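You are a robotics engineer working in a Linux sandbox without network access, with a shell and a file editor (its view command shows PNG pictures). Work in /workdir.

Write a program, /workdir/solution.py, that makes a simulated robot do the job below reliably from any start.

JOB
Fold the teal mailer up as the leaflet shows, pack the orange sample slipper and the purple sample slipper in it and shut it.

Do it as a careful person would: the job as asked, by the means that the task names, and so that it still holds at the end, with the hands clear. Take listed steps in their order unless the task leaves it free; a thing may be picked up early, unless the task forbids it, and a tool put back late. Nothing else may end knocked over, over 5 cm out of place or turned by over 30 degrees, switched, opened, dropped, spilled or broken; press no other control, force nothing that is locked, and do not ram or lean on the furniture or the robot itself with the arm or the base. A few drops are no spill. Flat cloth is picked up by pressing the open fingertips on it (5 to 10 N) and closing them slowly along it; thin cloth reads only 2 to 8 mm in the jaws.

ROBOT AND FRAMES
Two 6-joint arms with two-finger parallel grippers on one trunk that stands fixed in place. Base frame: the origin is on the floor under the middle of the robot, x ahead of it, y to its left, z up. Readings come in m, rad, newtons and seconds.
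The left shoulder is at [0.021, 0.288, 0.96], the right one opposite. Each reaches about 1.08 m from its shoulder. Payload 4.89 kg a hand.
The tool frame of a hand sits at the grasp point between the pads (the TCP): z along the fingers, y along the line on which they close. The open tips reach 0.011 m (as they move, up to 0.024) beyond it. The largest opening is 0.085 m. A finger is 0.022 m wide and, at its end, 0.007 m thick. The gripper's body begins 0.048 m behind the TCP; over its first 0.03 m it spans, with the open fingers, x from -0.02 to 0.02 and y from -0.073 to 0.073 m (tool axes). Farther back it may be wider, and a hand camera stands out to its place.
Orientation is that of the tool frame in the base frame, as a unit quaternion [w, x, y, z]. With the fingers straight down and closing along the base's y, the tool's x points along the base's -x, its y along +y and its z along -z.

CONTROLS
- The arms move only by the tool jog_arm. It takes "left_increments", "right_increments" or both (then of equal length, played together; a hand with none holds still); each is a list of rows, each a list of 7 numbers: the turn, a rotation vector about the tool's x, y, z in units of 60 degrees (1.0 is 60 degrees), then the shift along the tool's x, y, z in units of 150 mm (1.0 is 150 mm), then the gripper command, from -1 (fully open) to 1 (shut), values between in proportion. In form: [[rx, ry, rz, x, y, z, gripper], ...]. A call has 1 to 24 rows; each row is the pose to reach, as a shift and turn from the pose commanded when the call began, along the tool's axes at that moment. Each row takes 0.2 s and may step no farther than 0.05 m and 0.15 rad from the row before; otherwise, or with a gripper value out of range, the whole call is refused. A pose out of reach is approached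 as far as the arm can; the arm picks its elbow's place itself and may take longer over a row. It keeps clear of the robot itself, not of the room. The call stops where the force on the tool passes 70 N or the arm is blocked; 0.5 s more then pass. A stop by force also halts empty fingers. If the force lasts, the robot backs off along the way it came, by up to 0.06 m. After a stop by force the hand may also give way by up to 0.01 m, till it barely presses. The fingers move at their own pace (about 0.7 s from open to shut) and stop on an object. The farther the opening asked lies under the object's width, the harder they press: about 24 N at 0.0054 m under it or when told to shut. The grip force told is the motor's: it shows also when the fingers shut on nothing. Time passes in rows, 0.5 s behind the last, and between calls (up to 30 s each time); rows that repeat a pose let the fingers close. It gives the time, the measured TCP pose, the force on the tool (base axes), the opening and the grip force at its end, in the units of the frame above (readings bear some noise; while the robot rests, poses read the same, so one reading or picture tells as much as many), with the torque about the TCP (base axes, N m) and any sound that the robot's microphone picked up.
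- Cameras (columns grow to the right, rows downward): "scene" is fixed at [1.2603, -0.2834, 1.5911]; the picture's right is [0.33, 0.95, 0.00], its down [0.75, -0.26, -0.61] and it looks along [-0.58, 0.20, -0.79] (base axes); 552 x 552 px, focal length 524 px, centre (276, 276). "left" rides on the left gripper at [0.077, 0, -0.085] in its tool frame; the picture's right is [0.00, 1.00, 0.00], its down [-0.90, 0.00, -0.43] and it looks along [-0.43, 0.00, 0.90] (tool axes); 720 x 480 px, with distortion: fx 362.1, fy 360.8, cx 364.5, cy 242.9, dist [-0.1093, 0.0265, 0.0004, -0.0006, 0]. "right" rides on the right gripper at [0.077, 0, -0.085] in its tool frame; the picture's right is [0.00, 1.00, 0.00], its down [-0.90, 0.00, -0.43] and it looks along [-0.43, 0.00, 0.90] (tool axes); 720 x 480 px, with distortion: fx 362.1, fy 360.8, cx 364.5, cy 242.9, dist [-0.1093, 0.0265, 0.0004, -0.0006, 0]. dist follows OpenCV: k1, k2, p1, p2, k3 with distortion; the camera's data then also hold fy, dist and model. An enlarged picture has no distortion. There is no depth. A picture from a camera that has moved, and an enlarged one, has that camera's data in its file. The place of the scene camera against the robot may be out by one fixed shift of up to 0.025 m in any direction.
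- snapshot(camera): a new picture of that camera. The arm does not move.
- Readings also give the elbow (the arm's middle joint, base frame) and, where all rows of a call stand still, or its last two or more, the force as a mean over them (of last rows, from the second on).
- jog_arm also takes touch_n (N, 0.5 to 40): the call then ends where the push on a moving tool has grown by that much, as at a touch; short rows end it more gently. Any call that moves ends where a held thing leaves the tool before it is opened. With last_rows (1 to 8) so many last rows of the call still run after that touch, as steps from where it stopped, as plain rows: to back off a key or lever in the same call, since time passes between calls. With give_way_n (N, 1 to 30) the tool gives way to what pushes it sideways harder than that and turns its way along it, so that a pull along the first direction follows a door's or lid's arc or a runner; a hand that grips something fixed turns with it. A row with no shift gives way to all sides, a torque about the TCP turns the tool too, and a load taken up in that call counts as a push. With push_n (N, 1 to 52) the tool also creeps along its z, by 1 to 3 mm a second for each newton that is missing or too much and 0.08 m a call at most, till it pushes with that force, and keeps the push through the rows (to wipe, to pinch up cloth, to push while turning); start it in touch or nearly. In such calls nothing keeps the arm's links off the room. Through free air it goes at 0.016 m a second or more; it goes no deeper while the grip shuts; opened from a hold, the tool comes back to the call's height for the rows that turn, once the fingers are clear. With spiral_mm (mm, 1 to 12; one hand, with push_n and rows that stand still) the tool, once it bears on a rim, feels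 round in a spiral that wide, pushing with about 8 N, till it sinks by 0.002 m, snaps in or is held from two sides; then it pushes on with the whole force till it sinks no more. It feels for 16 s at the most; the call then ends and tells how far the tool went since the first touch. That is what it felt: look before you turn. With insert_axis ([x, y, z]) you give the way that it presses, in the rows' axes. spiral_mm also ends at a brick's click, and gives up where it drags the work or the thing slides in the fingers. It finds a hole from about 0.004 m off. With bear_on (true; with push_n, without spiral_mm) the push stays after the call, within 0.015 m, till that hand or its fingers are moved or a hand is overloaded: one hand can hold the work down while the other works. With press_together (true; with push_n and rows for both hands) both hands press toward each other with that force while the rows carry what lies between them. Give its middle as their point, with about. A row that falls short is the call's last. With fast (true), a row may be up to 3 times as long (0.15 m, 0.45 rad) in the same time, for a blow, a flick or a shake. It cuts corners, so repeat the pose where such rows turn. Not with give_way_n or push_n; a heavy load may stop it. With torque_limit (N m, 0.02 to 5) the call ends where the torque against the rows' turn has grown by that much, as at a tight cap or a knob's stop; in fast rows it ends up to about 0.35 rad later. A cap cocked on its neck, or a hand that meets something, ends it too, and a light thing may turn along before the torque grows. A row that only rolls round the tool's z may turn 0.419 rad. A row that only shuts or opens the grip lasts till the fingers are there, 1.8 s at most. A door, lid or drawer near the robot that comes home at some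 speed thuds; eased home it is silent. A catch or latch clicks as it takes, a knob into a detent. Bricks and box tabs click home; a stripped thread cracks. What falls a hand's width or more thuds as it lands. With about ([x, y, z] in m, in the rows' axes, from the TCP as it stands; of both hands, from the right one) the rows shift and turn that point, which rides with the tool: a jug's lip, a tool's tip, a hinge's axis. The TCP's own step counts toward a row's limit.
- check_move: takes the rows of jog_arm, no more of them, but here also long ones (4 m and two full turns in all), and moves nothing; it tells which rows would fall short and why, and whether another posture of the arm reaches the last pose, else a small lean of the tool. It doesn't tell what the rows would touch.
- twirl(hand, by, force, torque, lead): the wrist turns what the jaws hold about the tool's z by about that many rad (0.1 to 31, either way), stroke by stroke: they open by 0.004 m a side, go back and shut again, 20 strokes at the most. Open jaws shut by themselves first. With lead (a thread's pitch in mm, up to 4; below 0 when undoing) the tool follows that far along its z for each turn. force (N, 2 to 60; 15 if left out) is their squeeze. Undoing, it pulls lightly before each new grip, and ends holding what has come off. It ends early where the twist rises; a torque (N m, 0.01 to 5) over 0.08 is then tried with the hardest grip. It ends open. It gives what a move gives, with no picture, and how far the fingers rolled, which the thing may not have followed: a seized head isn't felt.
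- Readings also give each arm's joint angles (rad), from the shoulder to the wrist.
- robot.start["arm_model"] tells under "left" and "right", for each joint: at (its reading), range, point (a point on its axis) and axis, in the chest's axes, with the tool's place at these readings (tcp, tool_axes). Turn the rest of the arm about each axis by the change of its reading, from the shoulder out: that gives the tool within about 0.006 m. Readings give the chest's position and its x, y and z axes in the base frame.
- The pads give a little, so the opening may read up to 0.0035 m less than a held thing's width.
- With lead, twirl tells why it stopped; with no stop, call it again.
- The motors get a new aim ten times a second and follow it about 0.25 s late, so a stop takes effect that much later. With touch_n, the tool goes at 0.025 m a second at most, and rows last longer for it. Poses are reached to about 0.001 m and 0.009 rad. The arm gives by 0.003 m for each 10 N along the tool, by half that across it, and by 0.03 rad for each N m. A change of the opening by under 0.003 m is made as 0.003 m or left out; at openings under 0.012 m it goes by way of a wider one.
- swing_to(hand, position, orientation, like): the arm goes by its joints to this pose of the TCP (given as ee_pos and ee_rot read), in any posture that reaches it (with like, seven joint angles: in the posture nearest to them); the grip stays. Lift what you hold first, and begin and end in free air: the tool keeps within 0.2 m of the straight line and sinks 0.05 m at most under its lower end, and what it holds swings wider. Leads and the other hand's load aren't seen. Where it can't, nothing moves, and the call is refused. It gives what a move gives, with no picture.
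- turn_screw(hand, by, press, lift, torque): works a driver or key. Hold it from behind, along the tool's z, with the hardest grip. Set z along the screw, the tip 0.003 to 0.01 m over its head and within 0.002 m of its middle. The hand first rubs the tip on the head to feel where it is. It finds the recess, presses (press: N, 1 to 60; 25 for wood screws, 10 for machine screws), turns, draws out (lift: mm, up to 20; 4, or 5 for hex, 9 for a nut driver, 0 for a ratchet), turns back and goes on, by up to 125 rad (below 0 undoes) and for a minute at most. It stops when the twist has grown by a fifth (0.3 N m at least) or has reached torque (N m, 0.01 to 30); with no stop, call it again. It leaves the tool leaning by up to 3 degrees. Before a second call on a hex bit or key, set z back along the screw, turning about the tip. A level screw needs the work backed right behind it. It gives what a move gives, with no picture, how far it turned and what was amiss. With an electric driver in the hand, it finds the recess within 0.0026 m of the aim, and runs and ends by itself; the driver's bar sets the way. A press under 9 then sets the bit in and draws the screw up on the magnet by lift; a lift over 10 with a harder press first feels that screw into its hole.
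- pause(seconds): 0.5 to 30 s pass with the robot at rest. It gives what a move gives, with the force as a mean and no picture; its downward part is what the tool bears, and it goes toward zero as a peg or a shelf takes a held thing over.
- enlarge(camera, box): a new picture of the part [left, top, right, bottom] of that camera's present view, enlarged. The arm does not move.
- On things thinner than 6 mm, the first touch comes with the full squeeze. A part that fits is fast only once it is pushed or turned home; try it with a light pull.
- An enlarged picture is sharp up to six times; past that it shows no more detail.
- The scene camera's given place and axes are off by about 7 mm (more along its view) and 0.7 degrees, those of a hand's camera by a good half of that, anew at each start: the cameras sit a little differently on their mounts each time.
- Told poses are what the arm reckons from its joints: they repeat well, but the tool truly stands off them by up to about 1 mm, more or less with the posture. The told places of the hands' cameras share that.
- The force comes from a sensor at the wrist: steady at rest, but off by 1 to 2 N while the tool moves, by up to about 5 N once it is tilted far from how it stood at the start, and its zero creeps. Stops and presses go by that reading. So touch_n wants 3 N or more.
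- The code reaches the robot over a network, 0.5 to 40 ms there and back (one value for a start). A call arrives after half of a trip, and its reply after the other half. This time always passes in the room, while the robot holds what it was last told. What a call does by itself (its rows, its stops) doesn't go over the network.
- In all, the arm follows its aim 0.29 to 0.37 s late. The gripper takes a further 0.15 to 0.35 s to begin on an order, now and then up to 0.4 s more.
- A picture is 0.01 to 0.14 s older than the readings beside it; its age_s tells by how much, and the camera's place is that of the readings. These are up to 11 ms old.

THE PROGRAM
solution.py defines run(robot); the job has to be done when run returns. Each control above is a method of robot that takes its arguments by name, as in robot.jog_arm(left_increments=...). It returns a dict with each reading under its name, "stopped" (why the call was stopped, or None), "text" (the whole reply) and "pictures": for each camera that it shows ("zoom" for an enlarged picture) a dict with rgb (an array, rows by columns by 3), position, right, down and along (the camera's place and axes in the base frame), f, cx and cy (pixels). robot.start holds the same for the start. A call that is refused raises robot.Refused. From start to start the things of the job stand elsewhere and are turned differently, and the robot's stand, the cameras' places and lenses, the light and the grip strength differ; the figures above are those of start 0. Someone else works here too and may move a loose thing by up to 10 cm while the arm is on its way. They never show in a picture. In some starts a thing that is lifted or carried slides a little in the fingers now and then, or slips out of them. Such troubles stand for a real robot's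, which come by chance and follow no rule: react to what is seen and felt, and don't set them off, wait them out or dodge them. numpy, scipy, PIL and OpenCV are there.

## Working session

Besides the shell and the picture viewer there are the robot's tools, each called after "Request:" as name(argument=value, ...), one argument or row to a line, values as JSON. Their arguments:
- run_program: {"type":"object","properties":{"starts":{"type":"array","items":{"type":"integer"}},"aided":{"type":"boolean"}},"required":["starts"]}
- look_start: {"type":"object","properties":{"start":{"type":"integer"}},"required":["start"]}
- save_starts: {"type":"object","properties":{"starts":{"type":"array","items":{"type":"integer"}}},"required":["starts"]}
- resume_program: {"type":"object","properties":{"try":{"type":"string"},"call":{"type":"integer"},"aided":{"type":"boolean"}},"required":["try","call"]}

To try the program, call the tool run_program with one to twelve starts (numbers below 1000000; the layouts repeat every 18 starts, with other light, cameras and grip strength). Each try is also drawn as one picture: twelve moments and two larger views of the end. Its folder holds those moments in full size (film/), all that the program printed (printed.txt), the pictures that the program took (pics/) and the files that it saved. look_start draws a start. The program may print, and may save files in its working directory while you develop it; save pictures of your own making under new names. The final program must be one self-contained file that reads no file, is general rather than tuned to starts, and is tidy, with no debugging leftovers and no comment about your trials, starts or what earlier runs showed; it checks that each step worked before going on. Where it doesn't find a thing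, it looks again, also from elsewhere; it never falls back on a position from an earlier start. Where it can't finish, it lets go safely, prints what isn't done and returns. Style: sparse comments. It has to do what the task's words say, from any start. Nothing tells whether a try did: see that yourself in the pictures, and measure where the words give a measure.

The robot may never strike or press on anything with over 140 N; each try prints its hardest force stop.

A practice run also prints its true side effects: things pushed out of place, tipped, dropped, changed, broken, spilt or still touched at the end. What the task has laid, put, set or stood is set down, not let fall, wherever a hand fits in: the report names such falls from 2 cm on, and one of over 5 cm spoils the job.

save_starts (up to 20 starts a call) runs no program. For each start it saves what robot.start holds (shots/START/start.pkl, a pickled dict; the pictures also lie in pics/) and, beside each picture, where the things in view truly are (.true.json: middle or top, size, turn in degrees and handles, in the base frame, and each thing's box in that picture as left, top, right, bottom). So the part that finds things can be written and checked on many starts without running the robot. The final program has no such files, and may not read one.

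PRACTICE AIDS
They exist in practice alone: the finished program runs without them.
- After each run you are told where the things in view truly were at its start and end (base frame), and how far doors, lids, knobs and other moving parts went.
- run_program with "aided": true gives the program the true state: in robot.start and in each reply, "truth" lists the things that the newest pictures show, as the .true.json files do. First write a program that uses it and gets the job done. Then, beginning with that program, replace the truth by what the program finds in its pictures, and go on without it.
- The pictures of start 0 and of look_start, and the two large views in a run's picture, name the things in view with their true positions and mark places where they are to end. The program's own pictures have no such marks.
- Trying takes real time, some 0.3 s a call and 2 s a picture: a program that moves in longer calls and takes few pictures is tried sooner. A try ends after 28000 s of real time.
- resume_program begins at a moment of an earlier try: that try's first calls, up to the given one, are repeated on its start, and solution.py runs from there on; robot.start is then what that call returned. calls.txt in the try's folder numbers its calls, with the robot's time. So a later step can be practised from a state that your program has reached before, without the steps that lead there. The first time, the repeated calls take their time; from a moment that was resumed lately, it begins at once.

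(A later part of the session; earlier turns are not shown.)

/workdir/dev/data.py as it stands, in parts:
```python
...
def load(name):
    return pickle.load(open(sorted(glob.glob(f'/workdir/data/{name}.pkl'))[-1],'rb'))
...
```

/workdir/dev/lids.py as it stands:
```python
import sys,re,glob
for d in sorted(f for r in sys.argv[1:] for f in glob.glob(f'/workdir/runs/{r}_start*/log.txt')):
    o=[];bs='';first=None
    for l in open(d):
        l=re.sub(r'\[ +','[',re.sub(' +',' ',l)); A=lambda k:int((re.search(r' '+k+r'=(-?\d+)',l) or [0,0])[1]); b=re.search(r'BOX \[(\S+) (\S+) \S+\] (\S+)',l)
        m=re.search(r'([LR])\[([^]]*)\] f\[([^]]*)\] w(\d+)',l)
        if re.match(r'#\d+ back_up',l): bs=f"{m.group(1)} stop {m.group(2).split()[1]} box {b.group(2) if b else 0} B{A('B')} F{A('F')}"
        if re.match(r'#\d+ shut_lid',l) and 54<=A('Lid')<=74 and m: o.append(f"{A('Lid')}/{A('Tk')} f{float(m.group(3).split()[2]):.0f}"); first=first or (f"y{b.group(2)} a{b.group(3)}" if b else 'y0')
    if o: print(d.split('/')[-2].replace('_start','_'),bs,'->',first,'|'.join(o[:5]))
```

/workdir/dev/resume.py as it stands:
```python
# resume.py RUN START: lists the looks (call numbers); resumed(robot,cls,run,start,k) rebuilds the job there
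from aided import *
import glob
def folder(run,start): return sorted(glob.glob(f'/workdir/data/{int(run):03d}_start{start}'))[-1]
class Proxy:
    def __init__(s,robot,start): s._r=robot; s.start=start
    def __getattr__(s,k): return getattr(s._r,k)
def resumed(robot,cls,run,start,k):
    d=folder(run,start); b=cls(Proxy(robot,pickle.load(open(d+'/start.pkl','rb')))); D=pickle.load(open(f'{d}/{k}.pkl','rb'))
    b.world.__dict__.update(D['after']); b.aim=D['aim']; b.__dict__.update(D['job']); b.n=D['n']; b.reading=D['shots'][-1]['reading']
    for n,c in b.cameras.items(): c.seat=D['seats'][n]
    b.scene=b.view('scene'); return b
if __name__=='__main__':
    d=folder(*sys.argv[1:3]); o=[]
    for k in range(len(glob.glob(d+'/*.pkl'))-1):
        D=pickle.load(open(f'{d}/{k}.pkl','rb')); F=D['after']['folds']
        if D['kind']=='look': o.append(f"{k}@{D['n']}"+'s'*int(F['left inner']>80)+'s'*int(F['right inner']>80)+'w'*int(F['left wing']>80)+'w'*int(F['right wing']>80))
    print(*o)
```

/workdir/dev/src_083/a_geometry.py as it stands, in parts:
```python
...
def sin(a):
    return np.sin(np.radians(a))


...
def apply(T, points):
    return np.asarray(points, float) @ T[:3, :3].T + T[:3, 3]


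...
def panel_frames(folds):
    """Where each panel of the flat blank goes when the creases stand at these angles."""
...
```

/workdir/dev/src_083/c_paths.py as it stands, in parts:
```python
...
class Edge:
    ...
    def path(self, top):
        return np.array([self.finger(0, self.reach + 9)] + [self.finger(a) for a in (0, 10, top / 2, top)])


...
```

```bash
cd /workdir && python3 dev/lids.py 083; for s in 161 162 188; do echo == $s; sed -n '/STEP folding the right wing/,$p' runs/083_start$s/log.txt | grep "^LOOK\|^STEP\|^TROUBLE\|^confirm\|DONE" | sed -e 's/ \+/ /g' | cut -c1-260; done
```

```text
083_160 L stop 71.1 box -3.6 B89 F0 -> y-1.6 a0.5 59/114 f2|64/114 f1|67/113 f1|70/110 f2|72/102 f-1
083_164 L stop 71.2 box -4.2 B89 F0 -> y-1.2 a0.8 58/112 f5|62/113 f3|65/112 f5|69/110 f4|70/103 f2
083_165 R stop 71.4 box -2.7 B89 F0 -> y-1.4 a-0.5 58/113 f4|63/113 f4|65/114 f4|69/110 f5|69/103 f3
083_167 L stop 71.4 box -3.3 B89 F0 -> y-1.3 a1.2 58/112 f3|63/114 f2|65/112 f4|69/110 f4|70/103 f1
083_199 L stop 71.5 box -3.1 B89 F0 -> y0 56/113 f-0|61/113 f1|65/112 f1|69/109 f-1|69/109 f1
== 161
STEP folding the right wing at call 410
confirm34 sup 0.90/589 apart 1.8 true 2.2
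LOOK35 (476,-2,739.4,-90) err [0.7 1.1] -0.2 sup 0.90/730 F:91 B:93/89 Lid:-6/-1 lfe:89 lbe:88 lO:90 lT:90 lI:90 lW:92 rfe:92 rbe:93/90 rO:90 rT:90 rI:90 rW:92
STEP shutting the lid at call 428
confirm36 sup 0.89/395 apart 2.4 true 1.9
LOOK37 (272,-0,739.4,-91) err [ 0.4 -0.9] -0.3 sup 0.77/626 x7 F:93 B:91 Lid:95/10 Tk:90/1 lfe:89 lbe:88 lO:90 lT:90 lI:90 lW:92 rfe:92 rbe:93/90 rO:87 rT:90 rI:90 rW:92
DONE [] cpu 36
== 162
STEP folding the right wing at call 406
confirm36 sup 0.87/547 apart 0.8 true 1.7
LOOK37 (451,-87,740.4,-100) err [0.2 0.9] -0.0 sup 0.89/728 F:90 B:92/89 Lid:-5/-1 lfe:90 lbe:88 lO:89 lT:90 lI:90 lW:91 rfe:89 rbe:88 rO:90 rT:90 rI:90/87 rW:93
STEP shutting the lid at call 423
confirm38 sup 0.87/451 apart 1.7 true 1.6
LOOK39 (247,-49,740.4,-101) err [ 0.4 -1.2] -0.5 sup 0.91/494 x20 F:93 B:92 Lid:2 lfe:90 lbe:88 lO:89 lT:90 lI:90 lW:90 rfe:89 rbe:88 rO:89 rT:90 rI:90/87 rW:92
STEP shutting the lid at call 463
TROUBLE shutting the lid NoWay('the left hand has no room at its goal') fold take_to carry travel travel route
LOOK40 (247,-49,740.4,-101) err [ 0.4 -1.4] -0.5 sup 0.90/493 F:93 B:92 Lid:2 lfe:90 lbe:88 lO:89 lT:90 lI:90 lW:90 rfe:89 rbe:88 rO:89 rT:90 rI:90/87 rW:91
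STEP shutting the lid at call 468
TROUBLE shutting the lid NoWay('the left hand has no room at its goal') fold take_to carry travel travel route
LOOK41 (247,-49,740.4,-101) err [ 0.2 -1.1] -0.5 sup 0.92/490 F:93 B:92 Lid:2 lfe:90 lbe:88 lO:89 lT:90 lI:90 lW:90 rfe:89 rbe:88 rO:89 rT:90 rI:90/87 rW:91
STEP shutting the lid at call 473
TROUBLE shutting the lid NoWay('the left hand has no room at its goal') fold take_to carry travel travel route
LOOK42 (247,-49,740.4,-101) err [ 0.2 -1.2] -0.5 sup 0.91/493 F:93 B:92 Lid:2 lfe:90 lbe:88 lO:89 lT:90 lI:90 lW:91 rfe:89 rbe:88 rO:89 rT:90 rI:90/87 rW:91
STEP shutting the lid at call 478
TROUBLE shutting the lid NoWay('the left hand has no room at its goal') fold take_to carry travel travel route
LOOK43 (247,-48,740.4,-101) err [-0.5 -1.3] -0.4 sup 0.89/496 F:93 B:92 Lid:2 lfe:90 lbe:88 lO:90 lT:90 lI:90 lW:91 rfe:89 rbe:88 rO:88 rT:90 rI:90/87 rW:90
UNDONE ['shutting the lid'] cpu 65
== 188
STEP folding the right wing at call 400
confirm34 sup 0.90/588 apart 0.6 true 1.1
LOOK35 (507,-38,739.1,-89) err [ 0.4 -0. ] -0.1 sup 0.87/712 F:90 B:91 Lid:-4/-1 lfe:90 lbe:87 lO:91 lT:90/93 lI:90/86 lW:92 rfe:90 rbe:89 rO:90 rT:90 rI:90 rW:90
STEP shutting the lid at call 418
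confirm36 sup 0.86/473 apart 0.4 true 0.8
LOOK37 (304,-41,739.1,-91) err [-0. -0.6] -0.2 sup 0.78/706 x11 F:92 B:90 Lid:92/10 Tk:90/1 lfe:90 lbe:87 lO:91 lT:90/93 lI:90/86 lW:92 rfe:90 rbe:89 rO:89 rT:90 rI:90 rW:90 p[ 2. 10. 0.]2
DONE [] cpu 84
```

```bash
cd /workdir; sed -n 1,165p src/e_fit.py; cat dev/rec.py
```

```text
from d_views import *


EDGE_WORTH, UPRIGHT_WORTH = 15, 150


def lineage(name):
    return [name] + lineage(PANELS[name][0]) if name else []


def rim_points(spacing=7):
    """Points along the panels' edges: their panel, place and outward direction, and whether the card is cut there."""
    rows = []
    for i, (*_, outline) in enumerate(PANELS.values()):
        for a, b in zip(outline, np.roll(outline, -1, 0)):
            n, (dx, dy) = round(length(b - a) / spacing), unit(b - a)
            rows += [[i, *(a + (b - a) * (k + 0.5) / n), CARD / 2, dy, -dx, 0] for k in range(n)]
    rows = np.array(rows)
    x, y = np.abs(rows[:, 1:3].T)
    rows = rows[~((x < 13) & (rows[:, 2] < -130) | (x > 234) & (np.abs(y - 36) < 15))]
    cut = np.min([outside(outline, rows[:, 1:3] + rows[:, 4:6] / 2) for *_, outline in PANELS.values()], 0) > 0
    return rows[:, 0].astype(int), rows[:, 1:4], rows[:, 4:7], cut


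class Silhouettes:
    """Scores how well a set of convex shapes covers one colour in the pictures, in square millimetres."""

    def __init__(self, views, gains, place, grain):
        self.sheets = []
        for view, gain in zip(views, gains):
            pixel = length(place - view.pose[:3, 3]) / view.focal[0]
            scale = min(pixel / grain, 1)
            small = cv2.resize(gain * view.layers["clear"], None, fx=scale, fy=scale, interpolation=cv2.INTER_AREA)
            self.sheets.append((view, scale, small * np.float32(pixel / scale) ** 2))

    def score(self, shapes):
        total, ends = 0, np.cumsum([len(shape) for shape in shapes])[:-1]
        for view, scale, gain in self.sheets:
            pixels = (view.project(np.vstack(shapes)) + 0.5) * scale - 0.5
            low, high = np.clip([pixels.min(0), pixels.max(0) + 2], 0, gain.shape[::-1]).astype(int)
            part = gain[low[1]:high[1], low[0]:high[0]]
            if part.size:
                mask = np.zeros(part.shape, np.uint8)
                for corners in np.split(((pixels - low) * 16).clip(-1e5, 1e5).astype(np.int32), ends):
                    cv2.fillConvexPoly(mask, cv2.convexHull(corners), 1, shift=4)
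                total += float((part * mask).sum())
        return total


def climb(score, T, steps, lever, level=True):
    """Shifts and turns a frame for as long as its score grows."""
    best, ways = score(T), np.diag([1, 1, 1 / lever, 1, 1 / lever, 2 / lever])[:3 if level else 6]
    for step in steps:
        moves = [frame([x - 16 * pitch, y + 16 * roll, z], Rotation.from_rotvec([roll, pitch, yaw]).as_matrix())
                 for x, y, yaw, z, pitch, roll in np.vstack([ways, -ways]) * step]
        for _ in range(8):
            value, onwards = max(((score(T @ move), T @ move) for move in moves), key=lambda found: found[0])
            if value <= best:
                break
            best, T = value, onwards
    return T


class MailerFit:
    """Matches the mailer's place and folds to the pictures: roughly by its outline, then finely by its edges."""

    NAMES = list(PANELS)
    PANEL, PLACE, OUT, CUT = rim_points()
    CARRIES = np.array([[crease in lineage(name) for name in PANELS] for crease in PANELS])

    def __init__(self, views, box, folds):
        self.views, self.box, self.folds = views, box.copy(), dict(folds)
        self.seen = self.matched = np.zeros(len(PANELS))

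    def frames(self):
        return self.box @ np.array(list(panel_frames(self.folds).values()))

    def shapes(self):
        return [apply(T, np.c_[outline, np.full(len(outline), CARD / 2)])
                for T, (*_, outline) in zip(self.frames(), PANELS.values())]

    def edges(self, view, frames, chosen):
        """The rim points that show in a view: as a step from teal to the background, or as a brown line on teal."""
        eye, panel, cut = view.pose[:3, 3], self.PANEL[chosen], self.CUT[chosen]
        R = frames[panel, :3, :3]
        points = np.einsum("nij,nj->ni", R, self.PLACE[chosen]) + frames[panel, :3, 3]
        out, ray = np.einsum("nij,nj->ni", R, self.OUT[chosen]), unit(points - eye)
        facing, end_on = -(R[..., 2] * ray).sum(1), -(out * ray).sum(1)
        across = unit(out * facing[:, None] - R[..., 2] * end_on[:, None]) * np.sign(facing)[:, None]
        rays = unit(points + across * np.array([-2, 4.5])[:, None, None] - eye)
        depth = np.full((2, len(points)), np.inf)
        for i, (T, (*_, outline)) in enumerate(zip(frames, PANELS.values())):
            origin, d = (eye - T[:3, 3]) @ T[:3, :3], rays @ T[:3, :3]
            t = (CARD / 2 - origin[2]) / (d[..., 2] + 1e-9)
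            hit = (outside(outline, origin[:2] + t[..., None] * d[..., :2]) < 1) & (t > 0) & (panel != i)
            depth[hit] = np.minimum(depth[hit], t[hit])
        step = np.isinf(depth[1]) & (np.abs(facing) > 0.12)
        line = np.isfinite(depth[1]) & cut & (end_on > 0.45) & (np.isfinite(depth[0]) | (np.abs(facing) > 0.12))
        k = (step | line) & (depth.min(0) > length(points - eye) + np.where(line, 4, -8))
        lip = np.where(cut, (R[..., 2] * across).sum(1) * np.sign(facing), 1) * step * CARD / 2
        return panel[k], (points + across * lip[:, None])[k], across[k], step[k]

    def measure(self, view, frames, reach, chosen=slice(None)):
        """Looks across each edge for where it truly is. Gives panel, point, direction, offset and strength."""
        panel, points, across, step = self.edges(view, frames, chosen)
        s = np.arange(-round(reach / 0.7) - 8, round(reach / 0.7) + 9) * 0.7
        pixels = view.project(points[:, None] + across[:, None] * s[:, None])
        teal, tint, i = view.read("teal", pixels), view.read("tint", pixels), np.arange(8, len(s) - 8)
        response = np.where(step[:, None], teal[:, i - 4] - np.maximum(teal[:, i + 3], teal[:, i + 8]),
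                            1.5 * (np.minimum(teal[:, i - 6], teal[:, i + 6]) - teal[:, i]))
        response *= view.sees(pixels[:, i])
        sharp = np.where(step[:, None], tint[:, i - 1] - tint[:, i + 1],
                         teal[:, i - 3] + teal[:, i + 3] - 2 * teal[:, i])
        sharp /= np.abs(sharp).max(1, keepdims=True, initial=1e-6)
        rows = np.arange(len(points))
        best = (response.clip(0, 0.7) + 0.2 * sharp - 0.15 * np.abs(s[i]) / reach).argmax(1)
        low, middle, high = (sharp[rows, (best + n).clip(0, len(i) - 1)] for n in (-1, 0, 1))
        offset = s[i][best] + 0.35 * ((high - low) / np.maximum(2 * middle - low - high, 1e-3)).clip(-1.5, 1.5)
        k = view.sees(pixels[:, len(s) // 2 + np.array([-6, 8])]).all(1)
        return panel[k], points[k], across[k], offset[k], response[rows, best][k]

    def refine(self, reaches=(14, 8, 5, 3, 3), slack=6.0, level=1e-3, cameras=()):
        """Least squares for the place, the folds and, if given, the cameras' seats."""
        creases = [(np.r_[PANELS[name][1], CARD / 2], heading(PANELS[name][2] - 90)) for name in self.NAMES[1:]]
        expected = np.array([self.folds[name] for name in self.NAMES[1:]])
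        spread = np.r_[100, 100, level, 0.5, np.where(np.isin(self.NAMES[1:], self.loose()), np.radians(slack), 1e-5),
                       *(c.spread for c in cameras)]
        for reach in reaches:
            frames, found = self.frames(), []
            pivots = np.array([apply(T, point) for T, (point, _) in zip(frames[1:], creases)])
            axes = np.array([T[:3, :3] @ axis for T, (_, axis) in zip(frames[1:], creases)])
            for view in self.views:
                panel, points, across, offset, strength = self.measure(view, frames, reach)
                folding = (np.cross(points[:, None] - pivots, across[:, None]) * axes).sum(2)
                R, mount = view.mount[:3, :3], view.mount[:3, 3]
                seat = -np.c_[across @ R, np.cross(points - mount, across) @ R]
                found.append(np.c_[panel, strength, offset, across, np.cross(points - self.box[:3, 3], across)[:, 2],
                                   folding * self.CARRIES[1:, panel].T, *(seat * (c is view.camera) for c in cameras)])
            found = np.vstack(found)
            (panel, strength, offset), J = found.T[:3], found[:, 3:]
            folds = np.array([self.folds[name] for name in self.NAMES[1:]])
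            strayed = np.r_[0, 0, 0, 0, np.radians(folds - expected), *(c.seat for c in cameras)]
            x, prior = np.zeros(len(spread)), spread ** -2
            for _ in range(6):
                weight = (strength > 0.35) / (1 + ((offset - J @ x) / (0.3 * reach)) ** 2) ** 2 / max(reach / 3, 1) ** 2
                x = np.linalg.solve((J.T * weight) @ J + np.diag(prior), J.T @ (weight * offset) - strayed * prior)
            self.box = placed(*self.box[:3, 3] + x[:3], yaw_of(self.box) + np.degrees(x[3]))
            self.folds.update(zip(self.NAMES[1:], folds + np.degrees(x[4:4 + len(creases)])))
            for camera, change in zip(cameras, x[4 + len(creases):].reshape(-1, 6)):
                camera.seat = camera.seat + change
        self.seen = np.bincount(panel.astype(int), minlength=len(PANELS))
        self.matched = np.bincount(panel.astype(int), (strength > 0.35) & (np.abs(offset - J @ x) < 2), len(PANELS))
        return self

    @property
    def support(self):
        return self.matched.sum() / (self.seen.sum() + 5)

    @property
    def sound(self):
        loose = np.isin(self.NAMES, self.loose())
        return self.support > 0.75 and (self.matched >= 0.5 * self.seen - 2)[loose].all()

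    def loose(self):
        """The creases that are not locked away inside a finished side."""
# rec.py RUN START K...: pictures of recorded looks -> pics/t.png ; Rec(run,start).at(k) -> views
from data import *
class Rec(Job):
    def __init__(s,run,start):
        s.dir=sorted(glob.glob(f'/workdir/data/{int(run):03d}_start{start}')+glob.glob(f'/workdir/data/{int(run):03d}_start{start}_*'))[-1]
        class R: Refused=KeyError
        R.start=pickle.load(open(s.dir+'/start.pkl','rb')); super().__init__(R); s.count=len(glob.glob(s.dir+'/*.pkl'))-1
    def call(s,name,**k):
        s.reading=s.shot['reading']; p=picture(s.shot); s.rgb=p['rgb']; return {'pictures':{s.shot['camera']:p}}
    def get(s,k): return pickle.load(open(f'{s.dir}/{k}.pkl','rb'))
    def at(s,k):
        D=s.D=s.get(k); out=[]; s.T={}
        for n,c in s.cameras.items(): c.seat=D['seats'][n]
        s.world.__dict__.update(copy.deepcopy(D['before'] or D['after'])); s.aim=D['aim']
        for s.shot in D['shots']: out.append(s.view(s.shot['camera'])); out[-1].rgb=s.rgb; s.T.update(s.shot['truth'])
        return s.masked(out)
if __name__=='__main__':
    r=Rec(*sys.argv[1:3]); ims=[]
    for k in sys.argv[3:]:
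        for v in r.at(k):
            im=v.rgb.copy(); cv2.drawContours(im,cv2.findContours((v.layers['clear']>.5).astype(np.uint8),cv2.RETR_LIST,1)[0],-1,(255,255,0),2); ims.append(im)
    sheet(ims,3,480)
```

```bash
cd /workdir/dev && cat > t24.py <<'E'
# where the tuck's top edge is thought to be before it is folded, against the truth
from resume import *
for d in sorted(glob.glob('/workdir/data/0[5-8]*_start*')):
    if not os.path.isdir(d): continue
    n=len(glob.glob(d+'/*.pkl'))-1
    for k in range(max(n-9,0),n):
        D=pickle.load(open(f'{d}/{k}.pkl','rb')); F=D['after']['folds']
        if D['kind']=='look' and F['right wing']>80 and F['left wing']>80 and F['lid']<30:
            T={}
            for s in D['shots'][-3:]: T.update(s['truth'])
            t=T['teal mailer tuck flap']; Bi=np.linalg.inv(D['after']['box'])
            c,p=apply(Bi,np.array(t['centre'])*1000),apply(Bi,np.array(t['pivot'])*1000)
            true=c[1]-29*sin(t['now']+T['teal mailer lid']['now']+T.get('teal mailer back wall',{'now':89})['now']-90)
            e=lambda f:apply(panel_frames(f)['tuck'],[0,322,1.5])[1]
            print(d[14:].replace('_start','_'),f"{true:.0f} {e({'back':90,'lid':F['lid']+F['back']-90})-true:+.1f} {e(F)-true:+.1f}",end=' | '); break
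E
python3 t24.py
```

```text
051_20 75 +2.7 +1.2 | 051_21 74 +3.1 -0.5 | 051_24 76 +1.1 -0.2 | 051_28 74 +2.3 +0.9 | 054_19 77 +1.6 -0.3 | 054_26 77 +0.1 -0.3 | 054_27 78 +1.2 -1.1 | 054_28 73 +3.0 +1.0 | 054_29 77 +2.9 +1.3 | 054_30 76 +1.0 -0.5 | 056_33 77 +0.7 +0.4 | 056_35 75 +2.3 +0.4 | 056_36 76 +1.4 +0.8 | 056_39 75 +1.6 -0.6 | 056_41 77 +1.7 -0.6 | 056_42 73 +2.5 +0.3 | 056_52 79 +0.4 -1.5 | 057_22 77 +2.8 +0.6 | 057_32 76 +2.0 -0.2 | 057_44 77 +0.9 -0.6 | 057_46 76 +3.0 +1.2 | 064_41 77 +1.4 -1.4 | 065_36 76 +1.1 +1.0 | 067_114 79 +2.3 +1.3 | 067_116 79 +0.5 -0.1 | 067_122 14 +7.3 -30.8 | 070_114 74 +2.9 +1.7 | 070_119 75 +2.1 +0.3 | 070_122 74 +1.0 +0.5 | 070_125 74 +2.2 +1.2 | 070_126 74 +2.4 +1.2 | 070_127 73 +2.0 +1.3 | 070_128 75 +1.8 -1.3 | 070_129 75 +1.1 -1.0 | 076_152 74 +1.9 +1.0 | 080_181 72 +2.8 +3.1 | 081_181 72 +3.3 +3.0 | 083_160 74 +0.6 -0.9 | 083_161 73 +3.4 +0.3 | 083_162 74 +2.3 +1.4 | 083_164 74 +0.5 -0.2 | 083_165 75 +0.9 +0.1 | 083_167 73 +2.8 +0.9 | 083_188 75 +1.3 +0.2 | 083_199 75 +0.9 +0.9 | 
```

```bash
cd /workdir; ls src dev | head -150; wc -l src/*
```

```text
dev:
__pycache__
a.py
aided.py
back.json
build.py
corners.pkl
d.sh
data.py
devtools.py
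drops.py
dry.py
dry2.py
ed.py
ends.py
grips.py
hands.py
l.sh
lay.py
lib0.py
lids.py
mc.sh
mont.py
mz.py
old_e_steps.py
p.sh
p1.py
packstate.pkl
q.sh
r.sh
rec.py
redrop.json
resume.py
s_back.py
s_drag.py
s_drop.py
s_force.py
s_grip.py
s_knock.py
s_pack.py
s_probe.py
s_redrop.py
s_shut.py
s_side.py
sides.py
solution_058.py
solution_066.py
solution_071.py
solution_075.py
src_051
src_054
src_057
src_058
src_066
src_068
src_070
src_071
src_075
src_083
st.py
stance.py
steps.py
t1.py
t10.py
t11.py
t12.py
t13.py
t14.py
t14.sh
t15.py
t16.py
t17.py
t18.py
t19.py
t2.py
t20.py
t21.py
t22.py
t23.py
t24.py
t3.py
t4.py
t5.py
t6.py
t7.py
t8.py
t9.py
top.py
v1.py
v2.py
v3.py
vis0.py

src:
__pycache__
a_geometry.py
b_motion.py
c_paths.py
d_views.py
e_fit.py
f_sight.py
g_steps.py
h_plan.py
i_pack.py
j_job.py
      0 src/__pycache__
    298 src/a_geometry.py
    247 src/b_motion.py
    208 src/c_paths.py
    151 src/d_views.py
    284 src/e_fit.py
    204 src/f_sight.py
    299 src/g_steps.py
    131 src/h_plan.py
    214 src/i_pack.py
    147 src/j_job.py
   2183 totalwc: src/__pycache__: Is a directory
```

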